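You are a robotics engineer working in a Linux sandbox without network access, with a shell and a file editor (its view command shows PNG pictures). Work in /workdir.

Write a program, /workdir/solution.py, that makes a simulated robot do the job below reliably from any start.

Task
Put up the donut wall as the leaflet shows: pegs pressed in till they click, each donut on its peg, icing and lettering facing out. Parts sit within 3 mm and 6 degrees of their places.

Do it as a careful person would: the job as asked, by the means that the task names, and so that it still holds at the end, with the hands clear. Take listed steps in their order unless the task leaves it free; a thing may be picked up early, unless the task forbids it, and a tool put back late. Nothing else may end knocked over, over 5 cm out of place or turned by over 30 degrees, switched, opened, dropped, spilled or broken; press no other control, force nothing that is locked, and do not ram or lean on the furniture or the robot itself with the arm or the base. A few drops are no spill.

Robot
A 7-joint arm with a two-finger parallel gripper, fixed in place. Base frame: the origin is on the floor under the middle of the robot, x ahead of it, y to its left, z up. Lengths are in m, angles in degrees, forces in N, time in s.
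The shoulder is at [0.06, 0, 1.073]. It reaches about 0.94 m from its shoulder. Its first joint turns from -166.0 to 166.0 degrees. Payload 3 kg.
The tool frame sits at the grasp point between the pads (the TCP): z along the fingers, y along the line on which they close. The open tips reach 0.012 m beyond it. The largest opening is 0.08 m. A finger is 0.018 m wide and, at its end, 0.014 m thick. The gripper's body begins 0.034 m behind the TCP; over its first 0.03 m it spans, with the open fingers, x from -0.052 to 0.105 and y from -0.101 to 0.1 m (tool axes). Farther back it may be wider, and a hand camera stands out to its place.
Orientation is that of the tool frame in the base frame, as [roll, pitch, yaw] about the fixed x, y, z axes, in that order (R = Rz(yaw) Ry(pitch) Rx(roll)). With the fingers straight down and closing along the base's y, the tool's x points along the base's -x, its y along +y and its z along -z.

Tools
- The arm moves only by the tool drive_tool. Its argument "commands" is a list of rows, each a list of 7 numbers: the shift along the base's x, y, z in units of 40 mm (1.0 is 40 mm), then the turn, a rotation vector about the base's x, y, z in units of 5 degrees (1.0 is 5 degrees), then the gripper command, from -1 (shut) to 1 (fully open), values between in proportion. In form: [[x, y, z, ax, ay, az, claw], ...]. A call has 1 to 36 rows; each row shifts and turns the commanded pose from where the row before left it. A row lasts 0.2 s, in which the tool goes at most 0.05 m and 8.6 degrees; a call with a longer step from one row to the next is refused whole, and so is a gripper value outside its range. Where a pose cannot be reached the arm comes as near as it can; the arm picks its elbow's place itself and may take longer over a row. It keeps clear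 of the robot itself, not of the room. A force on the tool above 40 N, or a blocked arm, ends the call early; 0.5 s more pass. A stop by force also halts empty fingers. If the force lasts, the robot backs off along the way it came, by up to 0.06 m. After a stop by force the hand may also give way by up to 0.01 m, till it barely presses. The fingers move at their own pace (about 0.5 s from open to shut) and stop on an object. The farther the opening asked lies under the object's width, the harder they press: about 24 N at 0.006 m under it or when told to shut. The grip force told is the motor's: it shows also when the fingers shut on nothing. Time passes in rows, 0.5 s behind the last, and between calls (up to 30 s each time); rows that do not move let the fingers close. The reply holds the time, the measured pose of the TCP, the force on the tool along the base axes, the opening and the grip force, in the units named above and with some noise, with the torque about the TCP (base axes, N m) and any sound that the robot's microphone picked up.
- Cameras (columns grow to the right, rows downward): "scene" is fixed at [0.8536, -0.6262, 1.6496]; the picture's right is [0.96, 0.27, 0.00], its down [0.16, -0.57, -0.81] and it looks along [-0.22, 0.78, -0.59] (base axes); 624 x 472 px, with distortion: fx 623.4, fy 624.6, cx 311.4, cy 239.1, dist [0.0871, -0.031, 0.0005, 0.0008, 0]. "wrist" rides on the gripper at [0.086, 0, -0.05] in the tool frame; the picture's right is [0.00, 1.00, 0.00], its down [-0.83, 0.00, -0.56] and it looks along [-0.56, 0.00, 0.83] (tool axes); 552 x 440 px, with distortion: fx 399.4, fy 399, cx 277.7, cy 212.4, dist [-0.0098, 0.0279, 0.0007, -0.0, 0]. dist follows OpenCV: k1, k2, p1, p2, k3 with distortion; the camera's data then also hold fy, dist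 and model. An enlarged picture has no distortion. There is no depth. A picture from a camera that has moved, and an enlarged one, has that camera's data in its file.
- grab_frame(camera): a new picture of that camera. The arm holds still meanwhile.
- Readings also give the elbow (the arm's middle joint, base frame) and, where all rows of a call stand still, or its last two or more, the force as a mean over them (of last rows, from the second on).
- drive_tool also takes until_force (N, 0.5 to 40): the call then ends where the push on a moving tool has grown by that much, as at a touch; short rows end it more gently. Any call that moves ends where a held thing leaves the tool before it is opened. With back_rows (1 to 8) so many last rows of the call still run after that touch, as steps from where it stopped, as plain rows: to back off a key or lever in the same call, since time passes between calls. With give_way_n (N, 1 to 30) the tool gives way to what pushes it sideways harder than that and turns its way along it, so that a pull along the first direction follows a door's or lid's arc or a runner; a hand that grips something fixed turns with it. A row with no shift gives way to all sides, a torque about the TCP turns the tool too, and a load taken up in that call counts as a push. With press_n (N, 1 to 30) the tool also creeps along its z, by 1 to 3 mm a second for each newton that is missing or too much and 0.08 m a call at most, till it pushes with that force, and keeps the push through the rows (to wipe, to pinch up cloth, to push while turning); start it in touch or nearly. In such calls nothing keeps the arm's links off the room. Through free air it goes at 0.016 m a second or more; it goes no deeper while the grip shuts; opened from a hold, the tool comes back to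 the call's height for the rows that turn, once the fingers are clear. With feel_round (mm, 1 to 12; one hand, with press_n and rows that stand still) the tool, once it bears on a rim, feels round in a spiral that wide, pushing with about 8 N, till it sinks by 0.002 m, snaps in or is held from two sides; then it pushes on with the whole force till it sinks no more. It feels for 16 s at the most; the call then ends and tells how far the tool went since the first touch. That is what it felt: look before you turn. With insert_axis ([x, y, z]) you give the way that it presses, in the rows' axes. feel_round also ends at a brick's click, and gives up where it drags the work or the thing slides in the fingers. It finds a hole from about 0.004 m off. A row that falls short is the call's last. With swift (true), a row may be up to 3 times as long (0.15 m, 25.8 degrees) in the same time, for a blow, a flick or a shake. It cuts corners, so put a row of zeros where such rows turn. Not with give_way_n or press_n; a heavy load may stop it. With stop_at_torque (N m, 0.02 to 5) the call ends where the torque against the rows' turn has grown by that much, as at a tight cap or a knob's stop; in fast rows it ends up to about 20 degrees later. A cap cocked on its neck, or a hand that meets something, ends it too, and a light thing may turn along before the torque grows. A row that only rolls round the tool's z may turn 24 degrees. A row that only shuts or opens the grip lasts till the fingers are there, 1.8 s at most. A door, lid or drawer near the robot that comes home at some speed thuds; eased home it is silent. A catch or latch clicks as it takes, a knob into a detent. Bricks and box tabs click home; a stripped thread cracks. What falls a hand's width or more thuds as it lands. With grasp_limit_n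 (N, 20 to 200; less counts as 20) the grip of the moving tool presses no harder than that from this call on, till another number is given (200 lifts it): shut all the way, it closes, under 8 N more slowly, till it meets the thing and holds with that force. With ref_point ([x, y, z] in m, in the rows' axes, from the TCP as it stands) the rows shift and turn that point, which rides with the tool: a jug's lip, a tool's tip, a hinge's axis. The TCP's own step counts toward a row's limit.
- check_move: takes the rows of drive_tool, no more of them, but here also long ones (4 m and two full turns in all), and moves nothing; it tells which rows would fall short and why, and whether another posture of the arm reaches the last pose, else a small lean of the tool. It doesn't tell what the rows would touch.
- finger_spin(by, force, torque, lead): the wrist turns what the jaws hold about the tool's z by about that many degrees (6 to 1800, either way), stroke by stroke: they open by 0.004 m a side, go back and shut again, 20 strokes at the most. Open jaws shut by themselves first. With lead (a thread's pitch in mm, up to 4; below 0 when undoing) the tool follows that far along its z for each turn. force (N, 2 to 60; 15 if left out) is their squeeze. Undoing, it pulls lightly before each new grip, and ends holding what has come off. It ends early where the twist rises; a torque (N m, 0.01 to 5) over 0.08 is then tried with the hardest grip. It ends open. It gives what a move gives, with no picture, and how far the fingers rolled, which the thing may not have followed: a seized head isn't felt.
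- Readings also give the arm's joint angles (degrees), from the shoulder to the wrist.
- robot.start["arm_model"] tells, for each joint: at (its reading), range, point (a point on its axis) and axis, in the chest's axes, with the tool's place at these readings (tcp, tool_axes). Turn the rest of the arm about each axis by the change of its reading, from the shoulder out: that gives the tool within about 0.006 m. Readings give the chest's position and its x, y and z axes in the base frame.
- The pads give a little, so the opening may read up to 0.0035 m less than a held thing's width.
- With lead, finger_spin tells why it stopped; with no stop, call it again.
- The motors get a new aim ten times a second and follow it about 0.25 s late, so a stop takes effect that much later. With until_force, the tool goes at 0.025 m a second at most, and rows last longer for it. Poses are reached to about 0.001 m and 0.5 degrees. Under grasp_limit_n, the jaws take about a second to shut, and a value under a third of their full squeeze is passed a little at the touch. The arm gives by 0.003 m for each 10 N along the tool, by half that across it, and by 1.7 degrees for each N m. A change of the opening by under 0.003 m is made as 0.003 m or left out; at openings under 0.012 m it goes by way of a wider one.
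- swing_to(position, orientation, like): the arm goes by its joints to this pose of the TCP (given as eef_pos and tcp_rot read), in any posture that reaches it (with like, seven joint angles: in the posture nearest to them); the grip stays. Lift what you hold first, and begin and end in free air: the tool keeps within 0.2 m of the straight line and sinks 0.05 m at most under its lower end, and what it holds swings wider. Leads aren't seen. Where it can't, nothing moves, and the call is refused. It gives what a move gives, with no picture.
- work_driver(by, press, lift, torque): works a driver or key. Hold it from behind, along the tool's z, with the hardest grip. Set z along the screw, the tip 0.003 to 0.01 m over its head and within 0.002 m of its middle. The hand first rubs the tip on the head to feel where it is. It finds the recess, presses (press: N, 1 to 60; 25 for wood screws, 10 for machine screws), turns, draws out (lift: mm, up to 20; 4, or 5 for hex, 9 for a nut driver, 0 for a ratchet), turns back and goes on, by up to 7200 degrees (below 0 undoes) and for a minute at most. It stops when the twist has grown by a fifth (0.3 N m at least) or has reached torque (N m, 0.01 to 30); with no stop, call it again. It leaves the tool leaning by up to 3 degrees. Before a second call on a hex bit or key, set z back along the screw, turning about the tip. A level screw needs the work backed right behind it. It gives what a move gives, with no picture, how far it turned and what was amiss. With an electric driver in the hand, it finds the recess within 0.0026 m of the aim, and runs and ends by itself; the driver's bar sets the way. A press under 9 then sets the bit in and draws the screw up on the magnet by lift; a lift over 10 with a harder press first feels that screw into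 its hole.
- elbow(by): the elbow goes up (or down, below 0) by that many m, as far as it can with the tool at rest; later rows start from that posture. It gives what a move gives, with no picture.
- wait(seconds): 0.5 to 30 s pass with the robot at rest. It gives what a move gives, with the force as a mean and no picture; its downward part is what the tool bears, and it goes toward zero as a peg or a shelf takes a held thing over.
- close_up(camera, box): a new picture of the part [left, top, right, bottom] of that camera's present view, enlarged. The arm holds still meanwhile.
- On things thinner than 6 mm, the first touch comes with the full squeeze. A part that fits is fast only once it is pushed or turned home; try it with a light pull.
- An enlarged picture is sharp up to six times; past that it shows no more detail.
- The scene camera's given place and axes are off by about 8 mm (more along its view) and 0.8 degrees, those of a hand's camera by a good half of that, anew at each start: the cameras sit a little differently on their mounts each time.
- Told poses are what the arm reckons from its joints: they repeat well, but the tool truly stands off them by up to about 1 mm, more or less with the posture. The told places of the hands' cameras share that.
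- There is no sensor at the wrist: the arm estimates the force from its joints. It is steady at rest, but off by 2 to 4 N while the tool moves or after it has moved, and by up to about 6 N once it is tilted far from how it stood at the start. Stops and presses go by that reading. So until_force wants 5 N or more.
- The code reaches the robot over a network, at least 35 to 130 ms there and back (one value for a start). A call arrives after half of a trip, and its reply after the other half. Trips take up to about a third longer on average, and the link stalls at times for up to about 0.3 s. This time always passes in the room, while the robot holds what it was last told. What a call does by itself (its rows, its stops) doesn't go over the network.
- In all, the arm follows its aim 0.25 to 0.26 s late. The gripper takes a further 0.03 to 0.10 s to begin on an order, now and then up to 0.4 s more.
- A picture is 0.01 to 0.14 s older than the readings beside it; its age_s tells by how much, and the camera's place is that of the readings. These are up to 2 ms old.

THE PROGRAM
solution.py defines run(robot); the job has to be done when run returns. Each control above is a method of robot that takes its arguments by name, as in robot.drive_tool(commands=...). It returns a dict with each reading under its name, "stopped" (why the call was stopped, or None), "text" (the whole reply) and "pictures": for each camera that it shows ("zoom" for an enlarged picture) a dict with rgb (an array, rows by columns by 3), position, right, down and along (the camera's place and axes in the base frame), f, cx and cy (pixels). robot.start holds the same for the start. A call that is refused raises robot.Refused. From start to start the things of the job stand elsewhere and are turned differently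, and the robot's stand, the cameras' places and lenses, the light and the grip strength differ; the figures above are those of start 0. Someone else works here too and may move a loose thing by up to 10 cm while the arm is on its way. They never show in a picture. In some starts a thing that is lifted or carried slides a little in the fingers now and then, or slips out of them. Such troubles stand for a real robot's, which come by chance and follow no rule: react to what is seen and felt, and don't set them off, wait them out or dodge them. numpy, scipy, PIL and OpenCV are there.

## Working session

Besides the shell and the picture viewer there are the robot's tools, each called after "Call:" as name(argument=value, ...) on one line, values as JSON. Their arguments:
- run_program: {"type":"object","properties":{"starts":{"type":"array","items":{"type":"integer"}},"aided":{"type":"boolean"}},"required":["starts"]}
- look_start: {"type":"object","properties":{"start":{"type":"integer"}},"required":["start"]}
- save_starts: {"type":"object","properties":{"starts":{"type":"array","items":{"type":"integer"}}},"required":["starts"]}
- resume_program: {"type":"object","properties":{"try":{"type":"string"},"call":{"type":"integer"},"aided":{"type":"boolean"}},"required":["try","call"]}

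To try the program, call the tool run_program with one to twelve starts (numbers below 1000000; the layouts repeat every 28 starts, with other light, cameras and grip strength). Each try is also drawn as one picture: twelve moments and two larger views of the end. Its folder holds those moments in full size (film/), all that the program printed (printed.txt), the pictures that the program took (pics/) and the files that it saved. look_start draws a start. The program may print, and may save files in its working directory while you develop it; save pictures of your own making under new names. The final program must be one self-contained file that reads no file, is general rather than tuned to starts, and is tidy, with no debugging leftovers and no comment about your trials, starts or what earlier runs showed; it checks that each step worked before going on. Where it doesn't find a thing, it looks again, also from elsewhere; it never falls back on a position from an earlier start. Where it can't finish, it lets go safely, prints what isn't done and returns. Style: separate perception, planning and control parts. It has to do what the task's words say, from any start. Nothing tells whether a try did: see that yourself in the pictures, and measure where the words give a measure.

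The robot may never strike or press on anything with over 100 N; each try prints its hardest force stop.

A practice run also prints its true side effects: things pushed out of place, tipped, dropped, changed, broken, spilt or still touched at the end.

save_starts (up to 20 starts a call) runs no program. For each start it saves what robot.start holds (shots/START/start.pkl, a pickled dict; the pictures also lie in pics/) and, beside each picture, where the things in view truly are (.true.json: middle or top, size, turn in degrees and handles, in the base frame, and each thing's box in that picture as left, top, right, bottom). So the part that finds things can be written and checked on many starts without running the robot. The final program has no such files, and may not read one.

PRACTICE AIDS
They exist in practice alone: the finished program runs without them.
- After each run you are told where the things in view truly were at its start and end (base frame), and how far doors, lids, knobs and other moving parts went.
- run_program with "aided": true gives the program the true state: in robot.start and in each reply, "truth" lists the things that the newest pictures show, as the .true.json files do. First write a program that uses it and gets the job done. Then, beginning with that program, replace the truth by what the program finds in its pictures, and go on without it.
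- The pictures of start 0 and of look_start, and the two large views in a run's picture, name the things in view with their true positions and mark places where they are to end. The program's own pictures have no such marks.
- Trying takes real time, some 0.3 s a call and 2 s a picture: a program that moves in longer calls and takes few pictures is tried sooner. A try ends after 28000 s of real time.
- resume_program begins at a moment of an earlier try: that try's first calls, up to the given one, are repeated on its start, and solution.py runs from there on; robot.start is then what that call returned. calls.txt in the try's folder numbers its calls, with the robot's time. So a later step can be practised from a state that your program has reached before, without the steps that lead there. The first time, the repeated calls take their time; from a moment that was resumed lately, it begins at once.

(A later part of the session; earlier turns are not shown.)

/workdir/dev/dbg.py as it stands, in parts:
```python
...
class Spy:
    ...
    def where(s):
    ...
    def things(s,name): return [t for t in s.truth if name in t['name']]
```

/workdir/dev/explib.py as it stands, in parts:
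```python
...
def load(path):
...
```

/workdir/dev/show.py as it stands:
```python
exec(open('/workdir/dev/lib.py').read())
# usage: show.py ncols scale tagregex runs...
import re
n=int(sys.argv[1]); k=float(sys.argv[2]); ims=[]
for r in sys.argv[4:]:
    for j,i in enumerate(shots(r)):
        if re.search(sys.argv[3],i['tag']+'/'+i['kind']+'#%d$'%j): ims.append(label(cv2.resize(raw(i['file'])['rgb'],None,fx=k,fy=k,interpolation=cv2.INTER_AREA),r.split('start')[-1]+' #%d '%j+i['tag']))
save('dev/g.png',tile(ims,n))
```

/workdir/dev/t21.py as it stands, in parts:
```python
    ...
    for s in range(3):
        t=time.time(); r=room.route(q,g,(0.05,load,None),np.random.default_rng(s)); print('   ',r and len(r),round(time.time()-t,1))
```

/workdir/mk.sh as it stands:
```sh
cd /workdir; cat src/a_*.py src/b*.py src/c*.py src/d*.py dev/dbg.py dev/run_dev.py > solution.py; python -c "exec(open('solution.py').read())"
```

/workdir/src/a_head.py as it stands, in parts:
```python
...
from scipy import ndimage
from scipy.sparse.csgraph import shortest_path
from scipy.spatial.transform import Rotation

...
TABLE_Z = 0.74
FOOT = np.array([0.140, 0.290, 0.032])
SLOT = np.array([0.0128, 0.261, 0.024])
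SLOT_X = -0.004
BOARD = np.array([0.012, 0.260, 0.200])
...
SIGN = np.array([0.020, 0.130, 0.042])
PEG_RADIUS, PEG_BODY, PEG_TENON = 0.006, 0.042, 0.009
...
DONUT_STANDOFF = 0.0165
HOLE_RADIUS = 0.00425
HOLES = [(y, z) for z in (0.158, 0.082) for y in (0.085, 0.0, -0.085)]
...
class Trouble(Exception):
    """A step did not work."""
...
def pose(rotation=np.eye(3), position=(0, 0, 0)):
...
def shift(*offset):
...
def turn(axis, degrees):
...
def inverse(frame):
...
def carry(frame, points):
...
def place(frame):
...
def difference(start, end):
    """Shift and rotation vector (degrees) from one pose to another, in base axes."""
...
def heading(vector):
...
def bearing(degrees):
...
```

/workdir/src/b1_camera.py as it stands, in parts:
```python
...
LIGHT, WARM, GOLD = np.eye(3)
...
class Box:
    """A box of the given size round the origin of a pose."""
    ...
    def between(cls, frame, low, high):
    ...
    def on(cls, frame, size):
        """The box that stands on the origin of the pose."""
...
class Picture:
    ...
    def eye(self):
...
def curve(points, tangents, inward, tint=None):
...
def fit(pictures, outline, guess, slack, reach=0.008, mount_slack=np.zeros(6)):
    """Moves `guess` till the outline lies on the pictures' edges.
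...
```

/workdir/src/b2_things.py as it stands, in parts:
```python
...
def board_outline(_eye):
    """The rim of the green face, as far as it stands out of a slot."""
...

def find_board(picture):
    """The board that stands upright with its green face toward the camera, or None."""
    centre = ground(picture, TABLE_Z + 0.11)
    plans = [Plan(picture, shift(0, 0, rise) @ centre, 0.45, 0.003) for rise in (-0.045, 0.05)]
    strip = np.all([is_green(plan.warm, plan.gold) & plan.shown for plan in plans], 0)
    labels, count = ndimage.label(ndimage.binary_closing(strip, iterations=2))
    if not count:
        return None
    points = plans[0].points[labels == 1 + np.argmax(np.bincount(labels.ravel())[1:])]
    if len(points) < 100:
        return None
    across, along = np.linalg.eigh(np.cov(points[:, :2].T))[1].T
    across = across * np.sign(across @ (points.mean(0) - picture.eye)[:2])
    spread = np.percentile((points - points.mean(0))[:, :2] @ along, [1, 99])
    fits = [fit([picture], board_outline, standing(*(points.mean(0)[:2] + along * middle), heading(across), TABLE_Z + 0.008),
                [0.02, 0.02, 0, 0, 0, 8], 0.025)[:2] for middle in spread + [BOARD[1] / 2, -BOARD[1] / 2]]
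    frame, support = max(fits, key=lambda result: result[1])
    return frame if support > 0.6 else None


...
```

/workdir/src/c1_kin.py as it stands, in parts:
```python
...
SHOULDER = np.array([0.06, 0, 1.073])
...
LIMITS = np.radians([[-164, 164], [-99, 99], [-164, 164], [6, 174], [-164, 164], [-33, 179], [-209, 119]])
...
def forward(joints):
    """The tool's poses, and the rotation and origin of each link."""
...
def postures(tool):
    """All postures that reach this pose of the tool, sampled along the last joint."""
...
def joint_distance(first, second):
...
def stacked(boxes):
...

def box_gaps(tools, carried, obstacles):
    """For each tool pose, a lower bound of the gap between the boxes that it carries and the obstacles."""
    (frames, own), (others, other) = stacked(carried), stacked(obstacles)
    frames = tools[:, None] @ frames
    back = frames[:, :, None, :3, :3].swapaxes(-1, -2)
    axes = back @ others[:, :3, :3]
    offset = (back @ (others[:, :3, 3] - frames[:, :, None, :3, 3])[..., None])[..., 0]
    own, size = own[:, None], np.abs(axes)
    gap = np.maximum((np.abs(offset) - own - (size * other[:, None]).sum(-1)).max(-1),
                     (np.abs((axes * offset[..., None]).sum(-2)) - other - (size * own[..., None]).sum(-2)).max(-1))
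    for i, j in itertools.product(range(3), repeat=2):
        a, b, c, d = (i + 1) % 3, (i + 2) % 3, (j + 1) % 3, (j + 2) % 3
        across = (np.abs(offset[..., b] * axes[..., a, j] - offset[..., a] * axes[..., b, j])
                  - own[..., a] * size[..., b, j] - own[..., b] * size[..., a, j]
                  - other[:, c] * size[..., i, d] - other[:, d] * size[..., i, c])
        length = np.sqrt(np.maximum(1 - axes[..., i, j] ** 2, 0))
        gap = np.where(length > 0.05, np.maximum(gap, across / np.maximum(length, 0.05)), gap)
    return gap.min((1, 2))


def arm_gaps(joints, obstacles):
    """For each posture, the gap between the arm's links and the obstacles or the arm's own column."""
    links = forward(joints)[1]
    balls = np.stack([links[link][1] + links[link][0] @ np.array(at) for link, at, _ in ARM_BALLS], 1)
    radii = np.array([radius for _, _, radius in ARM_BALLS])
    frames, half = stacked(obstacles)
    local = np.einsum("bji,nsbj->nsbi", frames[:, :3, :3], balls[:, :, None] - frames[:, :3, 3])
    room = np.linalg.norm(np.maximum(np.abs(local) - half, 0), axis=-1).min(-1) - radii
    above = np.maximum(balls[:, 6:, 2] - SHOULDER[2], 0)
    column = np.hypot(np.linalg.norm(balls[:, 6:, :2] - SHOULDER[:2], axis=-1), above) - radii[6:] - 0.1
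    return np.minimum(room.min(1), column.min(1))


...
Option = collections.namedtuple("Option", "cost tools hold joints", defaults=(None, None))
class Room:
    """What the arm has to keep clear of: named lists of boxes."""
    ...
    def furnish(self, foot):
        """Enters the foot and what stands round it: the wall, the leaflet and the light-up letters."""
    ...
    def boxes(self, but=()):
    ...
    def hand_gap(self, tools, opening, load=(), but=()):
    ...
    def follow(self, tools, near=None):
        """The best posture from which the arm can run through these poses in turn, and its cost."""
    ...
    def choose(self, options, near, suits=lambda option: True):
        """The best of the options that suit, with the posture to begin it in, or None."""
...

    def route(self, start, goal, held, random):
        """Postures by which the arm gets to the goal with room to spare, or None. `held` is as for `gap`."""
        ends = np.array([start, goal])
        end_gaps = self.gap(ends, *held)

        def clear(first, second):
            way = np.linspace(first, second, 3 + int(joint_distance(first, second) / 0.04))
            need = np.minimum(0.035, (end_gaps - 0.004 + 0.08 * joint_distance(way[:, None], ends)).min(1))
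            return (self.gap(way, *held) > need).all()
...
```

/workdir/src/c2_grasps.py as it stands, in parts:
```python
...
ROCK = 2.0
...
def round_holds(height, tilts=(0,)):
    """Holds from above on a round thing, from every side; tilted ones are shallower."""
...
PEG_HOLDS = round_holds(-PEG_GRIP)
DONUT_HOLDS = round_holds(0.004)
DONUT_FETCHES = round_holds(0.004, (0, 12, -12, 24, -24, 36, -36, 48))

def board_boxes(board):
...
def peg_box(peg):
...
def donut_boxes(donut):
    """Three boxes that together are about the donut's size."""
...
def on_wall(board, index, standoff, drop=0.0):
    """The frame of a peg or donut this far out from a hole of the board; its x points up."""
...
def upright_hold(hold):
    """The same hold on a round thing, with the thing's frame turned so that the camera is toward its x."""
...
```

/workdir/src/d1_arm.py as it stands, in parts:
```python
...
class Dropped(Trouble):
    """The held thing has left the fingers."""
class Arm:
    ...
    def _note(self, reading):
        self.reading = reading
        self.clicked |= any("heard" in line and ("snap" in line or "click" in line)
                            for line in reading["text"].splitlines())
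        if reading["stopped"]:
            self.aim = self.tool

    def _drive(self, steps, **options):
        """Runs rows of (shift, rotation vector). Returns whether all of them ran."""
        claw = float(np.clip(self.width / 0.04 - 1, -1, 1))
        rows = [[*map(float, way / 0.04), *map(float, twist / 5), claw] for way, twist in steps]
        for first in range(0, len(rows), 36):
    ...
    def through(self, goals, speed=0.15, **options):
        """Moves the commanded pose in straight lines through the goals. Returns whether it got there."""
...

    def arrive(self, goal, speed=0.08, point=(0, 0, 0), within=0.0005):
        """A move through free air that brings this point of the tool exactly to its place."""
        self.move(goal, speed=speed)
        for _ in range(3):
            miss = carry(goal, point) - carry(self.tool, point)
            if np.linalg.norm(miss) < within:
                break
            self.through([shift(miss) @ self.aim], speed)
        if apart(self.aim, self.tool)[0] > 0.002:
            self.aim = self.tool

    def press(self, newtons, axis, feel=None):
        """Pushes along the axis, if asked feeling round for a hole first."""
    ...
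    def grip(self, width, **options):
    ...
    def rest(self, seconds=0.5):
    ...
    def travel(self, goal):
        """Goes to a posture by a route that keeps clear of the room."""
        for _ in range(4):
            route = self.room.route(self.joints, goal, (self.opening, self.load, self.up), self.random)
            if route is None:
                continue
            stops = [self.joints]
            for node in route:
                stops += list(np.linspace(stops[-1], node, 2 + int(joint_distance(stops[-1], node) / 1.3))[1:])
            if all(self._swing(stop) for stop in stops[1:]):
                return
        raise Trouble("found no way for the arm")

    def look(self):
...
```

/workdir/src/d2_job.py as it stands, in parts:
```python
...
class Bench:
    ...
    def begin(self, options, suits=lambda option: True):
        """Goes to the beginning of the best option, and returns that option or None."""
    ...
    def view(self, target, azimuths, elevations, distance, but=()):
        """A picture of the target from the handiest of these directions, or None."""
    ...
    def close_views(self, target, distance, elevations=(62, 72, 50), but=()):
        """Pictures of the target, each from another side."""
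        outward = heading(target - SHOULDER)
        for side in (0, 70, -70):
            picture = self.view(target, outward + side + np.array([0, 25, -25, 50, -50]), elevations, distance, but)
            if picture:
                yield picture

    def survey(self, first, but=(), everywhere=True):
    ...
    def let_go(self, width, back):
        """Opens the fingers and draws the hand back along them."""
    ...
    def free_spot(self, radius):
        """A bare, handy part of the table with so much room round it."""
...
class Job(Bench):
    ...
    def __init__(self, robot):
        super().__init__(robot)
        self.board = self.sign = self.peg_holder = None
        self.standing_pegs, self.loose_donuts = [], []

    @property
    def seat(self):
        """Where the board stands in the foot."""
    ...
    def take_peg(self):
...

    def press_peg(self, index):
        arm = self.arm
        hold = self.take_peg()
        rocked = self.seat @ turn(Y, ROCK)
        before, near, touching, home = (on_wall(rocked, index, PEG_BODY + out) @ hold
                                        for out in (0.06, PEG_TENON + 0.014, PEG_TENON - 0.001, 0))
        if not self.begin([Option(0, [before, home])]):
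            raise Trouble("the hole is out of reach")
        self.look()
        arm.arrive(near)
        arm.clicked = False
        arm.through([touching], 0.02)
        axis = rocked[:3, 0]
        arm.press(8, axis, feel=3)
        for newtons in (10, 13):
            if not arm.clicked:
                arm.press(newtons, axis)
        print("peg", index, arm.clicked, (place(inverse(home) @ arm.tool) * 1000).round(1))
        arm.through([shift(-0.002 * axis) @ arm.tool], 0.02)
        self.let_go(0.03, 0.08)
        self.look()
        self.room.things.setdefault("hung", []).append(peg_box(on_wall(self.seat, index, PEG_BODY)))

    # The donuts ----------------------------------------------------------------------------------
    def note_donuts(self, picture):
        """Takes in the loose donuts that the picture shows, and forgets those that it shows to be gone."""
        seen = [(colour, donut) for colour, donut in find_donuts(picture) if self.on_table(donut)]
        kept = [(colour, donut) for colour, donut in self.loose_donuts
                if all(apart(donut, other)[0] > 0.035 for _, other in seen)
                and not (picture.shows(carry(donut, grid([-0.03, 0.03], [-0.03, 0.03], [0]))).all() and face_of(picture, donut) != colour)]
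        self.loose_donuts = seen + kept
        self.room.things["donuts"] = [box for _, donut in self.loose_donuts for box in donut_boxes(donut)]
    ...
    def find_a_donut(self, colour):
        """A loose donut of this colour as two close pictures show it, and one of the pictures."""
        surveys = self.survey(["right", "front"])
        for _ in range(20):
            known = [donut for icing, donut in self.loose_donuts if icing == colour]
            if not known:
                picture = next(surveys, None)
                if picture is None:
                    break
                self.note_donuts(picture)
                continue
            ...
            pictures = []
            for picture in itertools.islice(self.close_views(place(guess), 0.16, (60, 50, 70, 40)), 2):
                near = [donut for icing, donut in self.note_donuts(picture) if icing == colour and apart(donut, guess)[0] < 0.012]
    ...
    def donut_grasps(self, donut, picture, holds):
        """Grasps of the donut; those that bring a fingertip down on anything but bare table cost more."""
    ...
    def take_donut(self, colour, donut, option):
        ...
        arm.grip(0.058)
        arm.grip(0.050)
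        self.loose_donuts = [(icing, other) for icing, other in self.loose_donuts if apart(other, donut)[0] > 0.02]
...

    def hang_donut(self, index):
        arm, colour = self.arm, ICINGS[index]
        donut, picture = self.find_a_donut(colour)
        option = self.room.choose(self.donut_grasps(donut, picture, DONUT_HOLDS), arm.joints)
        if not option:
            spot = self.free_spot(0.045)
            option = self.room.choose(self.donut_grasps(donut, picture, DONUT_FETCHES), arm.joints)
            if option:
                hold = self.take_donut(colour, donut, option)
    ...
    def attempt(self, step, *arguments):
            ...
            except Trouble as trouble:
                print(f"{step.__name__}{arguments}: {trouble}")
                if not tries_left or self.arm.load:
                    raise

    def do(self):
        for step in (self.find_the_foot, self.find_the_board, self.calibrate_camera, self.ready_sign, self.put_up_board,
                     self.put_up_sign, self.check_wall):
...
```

```bash
cd /workdir && head -8 runs/018_start12/printed.txt | cut -c1-230; grep -c . runs/018_start12/log.txt; grep -E 'heard|stopped' runs/018_start12/log.txt | cut -c1-250
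```

```text
start [([0.338, 0.507, 0.906], 91), ([0.398, 0.448, 0.906], 90), ([0.458, 0.387, 0.905], 93)] [([0.415, 0.463, 0.856], 90)] [4.3 2.3 2. ] False [0.3954 0.3234 0.9093]
before push [([0.338, 0.507, 0.906], 91), ([0.398, 0.448, 0.906], 90), ([0.458, 0.387, 0.905], 93)] [([0.415, 0.463, 0.856], 90)] [ 3.36 -1.07  1.11] False [0.4113 0.342  0.9041]
pushed [([0.342, 0.511, 0.906], 89), ([0.401, 0.451, 0.907], 89), ([0.461, 0.391, 0.906], 91)] [([0.417, 0.466, 0.856], 88)] [ 1.4 -1.4  1.4] False [0.4342 0.3646 0.9047]
after push [([0.338, 0.507, 0.906], 91), ([0.398, 0.448, 0.906], 90), ([0.458, 0.387, 0.905], 93)] [([0.415, 0.463, 0.856], 90)] [4.7 1.9 1.9] False [0.4128 0.3418 0.9037]
gripped [([0.338, 0.508, 0.906], 91), ([0.398, 0.448, 0.906], 90), ([0.458, 0.387, 0.905], 93)] [([0.415, 0.464, 0.856], 90)] [5.2  2.85 3.05] False [0.4488 0.3769 0.9037]
down 3 [([0.338, 0.507, 0.906], 91), ([0.398, 0.448, 0.906], 90), ([0.458, 0.387, 0.905], 94)] [([0.414, 0.464, 0.856], 90)] [4.  0.6 9.1] False [0.4486 0.3768 0.9032]
released [([0.338, 0.507, 0.906], 91), ([0.398, 0.448, 0.906], 90), ([0.458, 0.387, 0.905], 93)] [([0.414, 0.464, 0.856], 90)] [3.68 2.01 1.42] False [0.4485 0.3768 0.9032]
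up 3 [([0.337, 0.508, 0.906], 91), ([0.397, 0.448, 0.907], 91), ([0.457, 0.388, 0.907], 93)] [([0.414, 0.464, 0.858], 90)] [ 1.8  2.1 -1.2] False [0.4477 0.3768 0.9058]
59
6 drive_tool {'until_force': 9} t 242 p [0.4342, 0.3646, 0.9047] F [1.4, -1.4, 1.4] op 0.0000 g 21.3 q [134, -69, -113, 150, 153, 62, -56] stopped in row 7: the force on the tool changed by as much as was aske 
35 drive_tool {'until_force': 9} t 265 p [0.3747, 0.4245, 0.904] F [3.5, 0.3, 1.9] op 0.0000 g 22.5 q [143, -78, -114, 151, 157, 71, -67] stopped in row 6: the force on the tool changed by as much as was aske 
```

```bash
cd /workdir && python - <<'E'
import re
p='src/c1_kin.py'; s=open(p).read()
a=s.index('def box_gaps'); b=s.index('def arm_gaps')
s=s[:a]+'''def point_gaps(points, frames, half):
    """The distance of each point from each of the stacked boxes."""
    local = np.einsum("bji,...bj->...bi", frames[:, :3, :3], points[..., None, :] - frames[:, :3, 3])
    return np.linalg.norm(np.maximum(np.abs(local) - half, 0), axis=-1)


def box_gaps(tools, carried, obstacles):
    """For each tool pose, a lower bound of the gap between the boxes that it carries and the obstacles."""
    (frames, own), (others, other) = stacked(carried), stacked(obstacles)
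    frames = tools[:, None] @ frames
    gaps = point_gaps(frames[..., :3, 3], others, other) - np.linalg.norm(own, axis=1)[:, None]
    near = np.nonzero(gaps < 0.05)
    frames, own, others, other = frames[near[:2]], own[near[1]], others[near[2]], other[near[2]]
    axes = frames[:, :3, :3].swapaxes(1, 2) @ others[:, :3, :3]
    offset, size = np.einsum("nji,nj->ni", frames[:, :3, :3], others[:, :3, 3] - frames[:, :3, 3]), np.abs(axes)
    gap = np.maximum((np.abs(offset) - own - np.einsum("nij,nj->ni", size, other)).max(1),
                     (np.abs(np.einsum("nij,ni->nj", axes, offset)) - other - np.einsum("nij,ni->nj", size, own)).max(1))
    for i, j in itertools.product(range(3), repeat=2):
        a, b, c, d = (i + 1) % 3, (i + 2) % 3, (j + 1) % 3, (j + 2) % 3
        across = (np.abs(offset[:, b] * axes[:, a, j] - offset[:, a] * axes[:, b, j])
                  - own[:, a] * size[:, b, j] - own[:, b] * size[:, a, j]
                  - other[:, c] * size[:, i, d] - other[:, d] * size[:, i, c])
        length = np.sqrt(np.maximum(1 - axes[:, i, j] ** 2, 0))
        gap = np.where(length > 0.05, np.maximum(gap, across / np.maximum(length, 0.05)), gap)
    gaps[near] = np.maximum(gaps[near], gap)
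    return gaps.min((1, 2))


'''+s[b:]
s=s.replace('''    frames, half = stacked(obstacles)
    local = np.einsum("bji,nsbj->nsbi", frames[:, :3, :3], balls[:, :, None] - frames[:, :3, 3])
    room = np.linalg.norm(np.maximum(np.abs(local) - half, 0), axis=-1).min(-1) - radii
''','''    room = point_gaps(balls, *stacked(obstacles)).min(-1) - radii
''')
a=s.index('    def route(')
s=s[:a]+'''    def route(self, start, goal, held, margin, random):
        """Postures by which the arm gets to the goal with this much to spare, or None. `held` is as for `gap`.

        A tree grows from either end till the two meet.
        """
        ends = np.array([start, goal])
        end_gaps = self.gap(ends, *held)

        def advance(first, second):
            """How far the arm gets from one posture toward another, and whether that is all the way."""
            way = np.linspace(first, second, 2 + int(joint_distance(first, second) / 0.04))
            need = np.minimum(margin, (end_gaps - 0.004 + 2 * margin * joint_distance(way[:, None], ends)).min(1))
            for k in range(0, len(way), 16):
                blocked = np.flatnonzero(self.gap(way[k:k + 16], *held) < need[k:k + 16])
                if len(blocked):
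                    return way[max(k + blocked[0] - 3, 0)], False
            return second, True

        def grow(tree, target):
            path = min(tree, key=lambda path: joint_distance(path[-1], target))
            reached, arrived = advance(path[-1], target)
            if joint_distance(reached, path[-1]) > 0.05 or arrived:
                path = path + [reached]
                tree.append(path)
            return path, arrived

        def straighten(path):
            path = [stop for a, b in zip(path, path[1:]) for stop in np.linspace(a, b, 4)[:-1]] + path[-1:]
            kept = [0]
            while kept[-1] < len(path) - 1:
                kept.append(next((k for k in range(len(path) - 1, kept[-1] + 1, -1) if advance(path[kept[-1]], path[k])[1]),
                                 kept[-1] + 1))
            return [path[k] for k in kept]

        if advance(start, goal)[1]:
            return [goal]
        trees, upward = ([[start]], [[goal]]), []
        for (rise, draw), end in itertools.product(((0.05, 0), (0.15, 0), (0.15, 0.2), (0.28, 0), (0.28, 0.2)), ends):
            tool = forward(end)[0]
            higher = postures(shift(rise * Z + draw * (SHOULDER - place(tool))) @ tool)
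            upward.append(higher[np.argmin(joint_distance(higher, end))] if len(higher) else end)
        for count in range(600):
            side = count % 2
            around = trees[side][random.integers(len(trees[side]))][-1]
            target = around + 0.4 * random.random() * (ends[1 - side] - around) + 0.6 * random.random() * random.standard_normal(7)
            target = upward[count] if count < len(upward) else np.clip(target, LIMITS[:, 0] + 0.1, LIMITS[:, 1] - 0.1)
            path, _ = grow(trees[side], np.maximum(target, [-9, -9, -9, 0.6, -9, -9, -9]))
            other, met = grow(trees[1 - side], path[-1])
            if met:
                path = path + other[-2::-1]
                return straighten(straighten(path if side else path[::-1])[::-1])[1:]
        return None


'''
open(p,'w').write(s)
p='src/a_head.py'; s=open(p).read(); s=s.replace('from scipy.sparse.csgraph import shortest_path\n',''); open(p,'w').write(s)
E
sed -i 's/(0.05,load,None),np/(0.05,load,None),0.035,np/; s/print(.   .,r and len(r),round(time.time()-t,1))/print("   ",r and (len(r),round(sum(joint_distance(a,b) for a,b in zip([q]+r,r))\/joint_distance(q,g),2)),round(time.time()-t,1))/' dev/t21.py; python dev/t21.py
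```

```text
0 [ 104.   18.  -28.  153. -147.   76.    1.] [0.0483 0.033 ] [0.0372]
    (3, np.float64(1.53)) 0.2
    (3, np.float64(1.53)) 0.2
    (3, np.float64(1.53)) 0.2
1 [-43.  82.  63. 157. 152.  71. -71.] [0.0483 0.033 ] [0.0505]
    (3, np.float64(1.75)) 0.2
    (3, np.float64(1.75)) 0.2
    (3, np.float64(1.75)) 0.2
2 [-53.  71.  66. 156. 149.  61. -59.] [0.0483 0.033 ] [0.0733]
    (4, np.float64(1.43)) 0.4
    (5, np.float64(1.38)) 1.4
    (4, np.float64(1.42)) 0.7
3 [  91.   32.  -13.  147. -145.   85.    5.] [0.0483 0.015 ] [0.017]
    (3, np.float64(1.47)) 0.2
    (3, np.float64(1.47)) 0.2
    (3, np.float64(1.47)) 0.2
4 [ 107.   40.  -35.  151. -148.   83.   21.] [0.0483 0.015 ] [0.017]
    (3, np.float64(1.29)) 0.5
    (3, np.float64(1.12)) 0.5
    (2, np.float64(1.18)) 0.3
5 [-32.  59.  50. 152. 146.  77. -43.] [0.0483 0.015 ] [0.017]
    (3, np.float64(1.32)) 0.2
    (3, np.float64(1.32)) 0.2
    (3, np.float64(1.32)) 0.2
```

```bash
cd /workdir && python dev/show.py 4 0.8 '#(9|10|11|12|13|14|15|16)\b' runs/016_start12; grep PIC runs/016_start12/log.txt | head -18 | cut -c1-100
```

```text
3 PIC #0 find_the_foot>view
5 PIC #1 find_the_board>survey>view
7 PIC #2 calibrate_camera
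9 PIC #3 calibrate_camera
12 PIC #4 calibrate_camera
15 PIC #5 calibrate_camera
17 PIC #6 ready_sign>find_the_sign>survey>view
20 PIC #7 ready_sign>find_the_sign>view
22 PIC #8 put_up_board>take_board>view
25 PIC #9 put_up_board>take_board
30 PIC #10 put_up_board>take_board
34 PIC #11 put_up_board
48 PIC #12 put_up_sign>find_the_sign>view
51 PIC #13 put_up_sign>take_sign
59 PIC #14 put_up_sign>take_sign
63 PIC #15 put_up_sign
72 PIC #16 check_wall>view
75 PIC #17 press_peg>take_peg>find_the_pegs>survey>view
```

View /workdir/dev/g.png

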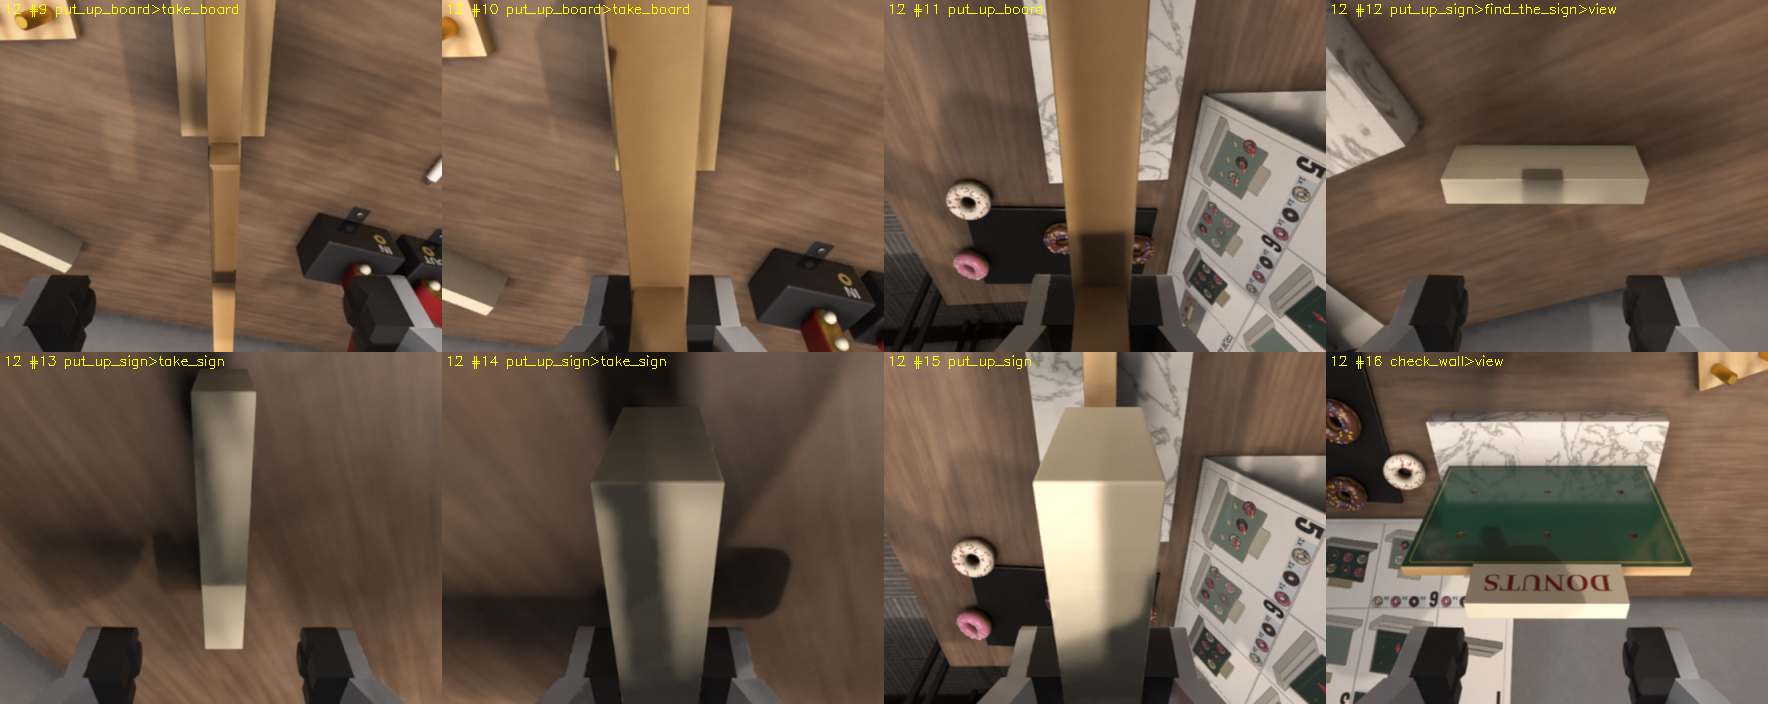

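```bash
cd /workdir && python - <<'E'
def sub(p,a,b):
    s=open(p).read(); assert s.count(a)==1,(p,a,s.count(a)); open(p,'w').write(s.replace(a,b))
p='src/d1_arm.py'
sub(p,'''        if reading["stopped"]:
            self.aim = self.tool
''','''        if reading["stopped"]:
            self.aim = self.tool
        lost = "left the tool" in (reading["stopped"] or "") and reading["grip_force"] < 0.5
        if self.load and (lost or self.opening < 0.005):
            self.load, self.up = [], None
            raise Dropped("the thing slipped out of the fingers")
''')
sub(p,'''        for _ in range(3):
            miss = carry(goal, point) - carry(self.tool, point)
            if np.linalg.norm(miss) < within:
                break
            self.through([shift(miss) @ self.aim], speed)
''','''        for _ in range(2):
            miss = carry(goal, point) - carry(self.tool, point)
            if np.linalg.norm(miss) < within:
                break
            self.through([shift(0.7 * miss) @ self.aim], speed)
''')
sub(p,'within=0.0005','within=0.0007')
sub(p,'''        for _ in range(4):
            route = self.room.route(self.joints, goal, (self.opening, self.load, self.up), self.random)''','''        for margin in (0.035, 0.025, 0.025, 0.015):
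            route = self.room.route(self.joints, goal, (self.opening, self.load, self.up), margin, self.random)''')
p='src/b2_things.py'
sub(p,'''def find_board(picture):''','''def holes_outline(indices):
    out = np.array([(0, *bearing(angle)[:2]) for angle in np.arange(0, 360, 22.5)])
    return np.concatenate([curve((-BOARD[0] / 2, *HOLES[k]) + HOLE_RADIUS * out, np.cross(X, out), -out, WARM) for k in indices])


def find_board(picture):''')
p='src/c2_grasps.py'
sub(p,'DONUT_HOLDS = round_holds(0.004)\nDONUT_FETCHES = round_holds(0.004, (0, 12, -12, 24, -24, 36, -36, 48))','DONUT_HOLDS = round_holds(0.004, (0, 12, -12, 24, -24, 36, -36, 48))')
p='src/d2_job.py'
sub(p,'''        outward = heading(target - SHOULDER)
        for side in (0, 70, -70):
            picture = self.view(target, outward + side + np.array([0, 25, -25, 50, -50]), elevations, distance, but)
            if picture:
                yield picture
''','''        azimuths = heading(target - SHOULDER) + np.array([-45, 45, -20, 20, 0, -70, 70, -100, 100, -135, 135, 180])
        for _ in range(3):
            picture = len(azimuths) and self.view(target, azimuths, elevations, distance, but)
            if not picture:
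                return
            yield picture
            askew = np.abs(np.sin(np.radians(azimuths - heading(target - picture.eye))))
            azimuths = azimuths[np.argsort(-askew)][:np.sum(askew > 0.6)]
''')
sub(p,'''        self.board = self.sign = self.peg_holder = None
''','''        self.board = self.sign = self.peg_holder = None
        self.empty_holes = list(range(6))
''')
s=open(p).read()
a=s.index('    def press_peg'); b=s.index('    # The donuts ---')
s=s[:a]+'''    def press_peg(self, index):
        arm = self.arm
        hold = self.take_peg()
        lean = turn(Y, ROCK / 2)
        if not self.begin([Option(0, [on_wall(self.seat @ lean, index, PEG_BODY + out) @ hold for out in (0.06, 0)])]):
            raise Trouble("the hole is out of reach")
        picture = self.look(but=["board"])
        picture.screens += [Box(arm.tool @ box.frame, 2 * box.half + 0.004) for box in arm.load]
        board, support, _ = fit([picture], lambda eye: np.concatenate([board_outline(eye), holes_outline(self.empty_holes)]),
                                self.board, [0.002, 0.002, 0.002, 0.3, 1.5, 0.4], 0.006)
        print("board seen", support, (place(inverse(self.seat) @ board) * 1000).round(1), difference(np.eye(4), inverse(self.seat) @ board)[1].round(1))
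        hole = pose(on_wall(self.seat @ lean, index, 0)[:3, :3], place(on_wall(board, index, 0)))
        near, touching, home = (hole @ shift(0, 0, PEG_BODY + out) @ hold for out in (PEG_TENON + 0.008, PEG_TENON, 0))
        arm.arrive(near, point=(0, 0, 0.043))
        arm.clicked = False
        arm.through([touching], 0.02)
        axis = -hole[:3, 2]
        arm.press(8, axis, feel=3)
        for newtons in (10, 13):
            if not arm.clicked:
                arm.press(newtons, axis)
        print("peg", index, arm.clicked, (place(inverse(home) @ arm.tool) * 1000).round(1))
        arm.through([shift(-0.002 * axis) @ arm.tool], 0.02)
        self.let_go(0.03, 0.08)
        self.look()
        self.empty_holes.remove(index)
        self.room.things.setdefault("hung", []).append(peg_box(on_wall(self.seat, index, PEG_BODY)))

'''+s[b:]
open(p,'w').write(s)
sub(p,'0.16, (60, 50, 70, 40))','0.16, (48, 58, 38, 68))')
sub(p,'arm.grip(0.050)','arm.grip(0.049)')
sub(p,'''        option = self.room.choose(self.donut_grasps(donut, picture, DONUT_HOLDS), arm.joints)
        if not option:
            spot = self.free_spot(0.045)
            option = self.room.choose(self.donut_grasps(donut, picture, DONUT_FETCHES), arm.joints)
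''','''        options = self.donut_grasps(donut, picture, DONUT_HOLDS)
        option = self.room.choose(options, arm.joints, lambda option: self.room.choose(self.donut_way(index, upright_hold(option.hold)), None))
        if not option:
            spot = self.free_spot(0.045)
            option = self.room.choose(options, arm.joints)
''')
sub(p,'''    def hang_donut(self, index):''','''    def donut_way(self, index, hold):
        tools = [on_wall(self.board, index, out, 0.001) @ hold for out in (0.085, DONUT_STANDOFF)]
        return [Option(0, tools)] if self.room.hand_gap(tools, 0.064).min() > 0.002 else []

    def hang_donut(self, index):''')
sub(p,'''        if not self.begin([Option(0, [before, home])]):
            raise Trouble("the peg is out of reach")''','''        if not self.begin([Option(0, [before, home])]):
            raise Trouble("the peg is out of reach")
        print("donut hold", hold[:3, 2].round(2), (place(inverse(hold)) * 1000).round(1))''')
sub(p,'''                print(f"{step.__name__}{arguments}: {trouble}")
''','''                print(f"{step.__name__}{arguments}: {trouble}")
                if isinstance(trouble, Dropped):
                    self.arm.rest(2)
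                    self.arm.robot.grab_frame(camera="scene")
                    self.look()
''')
E
cat > dev/t23.py <<'E'
exec(open('/workdir/dev/lib.py').read())
foot=np.array(json.load(open('runs/016_start12/state.json'))['foot'])
room=Room(); room.furnish(foot); seat=foot@shift(SLOT_X,0,FOOT[2]-SLOT[2])
room.things['board']=board_boxes(seat)+[Box.on(seat@shift(0,0,BOARD[2]),SIGN)]
room.things['unseen']=[Box.between(np.eye(4), (-2, -2, 0), (2, 2, TABLE_Z + 0.022))]
for idx in (0,1,4):
  room.things['hung']=[peg_box(on_wall(seat,i,PEG_BODY)) for i in range(6)]+[b for i in range(idx) for b in donut_boxes(on_wall(seat,i,DONUT_STANDOFF))]
  for c,h in DONUT_HOLDS[:8]:
    hold=upright_hold(h); tools=[on_wall(seat,idx,o,0.001)@hold for o in (0.085,DONUT_STANDOFF)]
    print(idx,hold[:3,2].round(2),room.hand_gap(tools,0.064).round(3),room.follow(tools)[1])
E
python dev/t23.py; sh mk.sh
```

```text
0 [ 0.  0. -1.] [0.04  0.008] 0.1261373732012976
0 [ 0.21  0.   -0.98] [0.041 0.008] 0.060467362107288494
0 [-0.21  0.   -0.98] [0.041 0.008] 0.4349740995062584
0 [ 0.41  0.   -0.91] [0.037 0.001] inf
0 [-0.41  0.   -0.91] [0.042 0.008] 0.11700196924509909
0 [ 0.59  0.   -0.81] [ 0.01  -0.011] inf
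0 [-0.59  0.   -0.81] [0.042 0.007] 0.062331442951243085
0 [ 0.74  0.   -0.67] [-0.011 -0.023] inf
1 [ 0.  0. -1.] [0.04  0.004] 1.096461635748564
1 [ 0.21  0.   -0.98] [0.041 0.006] 0.060020836718988696
1 [-0.21  0.   -0.98] [0.041 0.005] inf
1 [ 0.41  0.   -0.91] [0.037 0.001] inf
1 [-0.41  0.   -0.91] [0.042 0.006] 1.775046375845522
1 [ 0.59  0.   -0.81] [ 0.01  -0.011] inf
1 [-0.59  0.   -0.81] [0.042 0.007] 0.07049059933862525
1 [ 0.74  0.   -0.67] [-0.011 -0.023] inf
4 [ 0.  0. -1.] [0.015 0.004] 1.0538234548146965
4 [ 0.21  0.   -0.98] [-0.008 -0.008] inf
4 [-0.21  0.   -0.98] [0.026 0.005] 1.6411497604332814
4 [ 0.41  0.   -0.91] [-0.039 -0.039] inf
4 [-0.41  0.   -0.91] [0.04  0.001] inf
4 [ 0.59  0.   -0.81] [-0.065 -0.065] inf
4 [-0.59  0.   -0.81] [ 0.04  -0.015] 1.1555083461785678
4 [ 0.74  0.   -0.67] [-0.065 -0.065] inf
```

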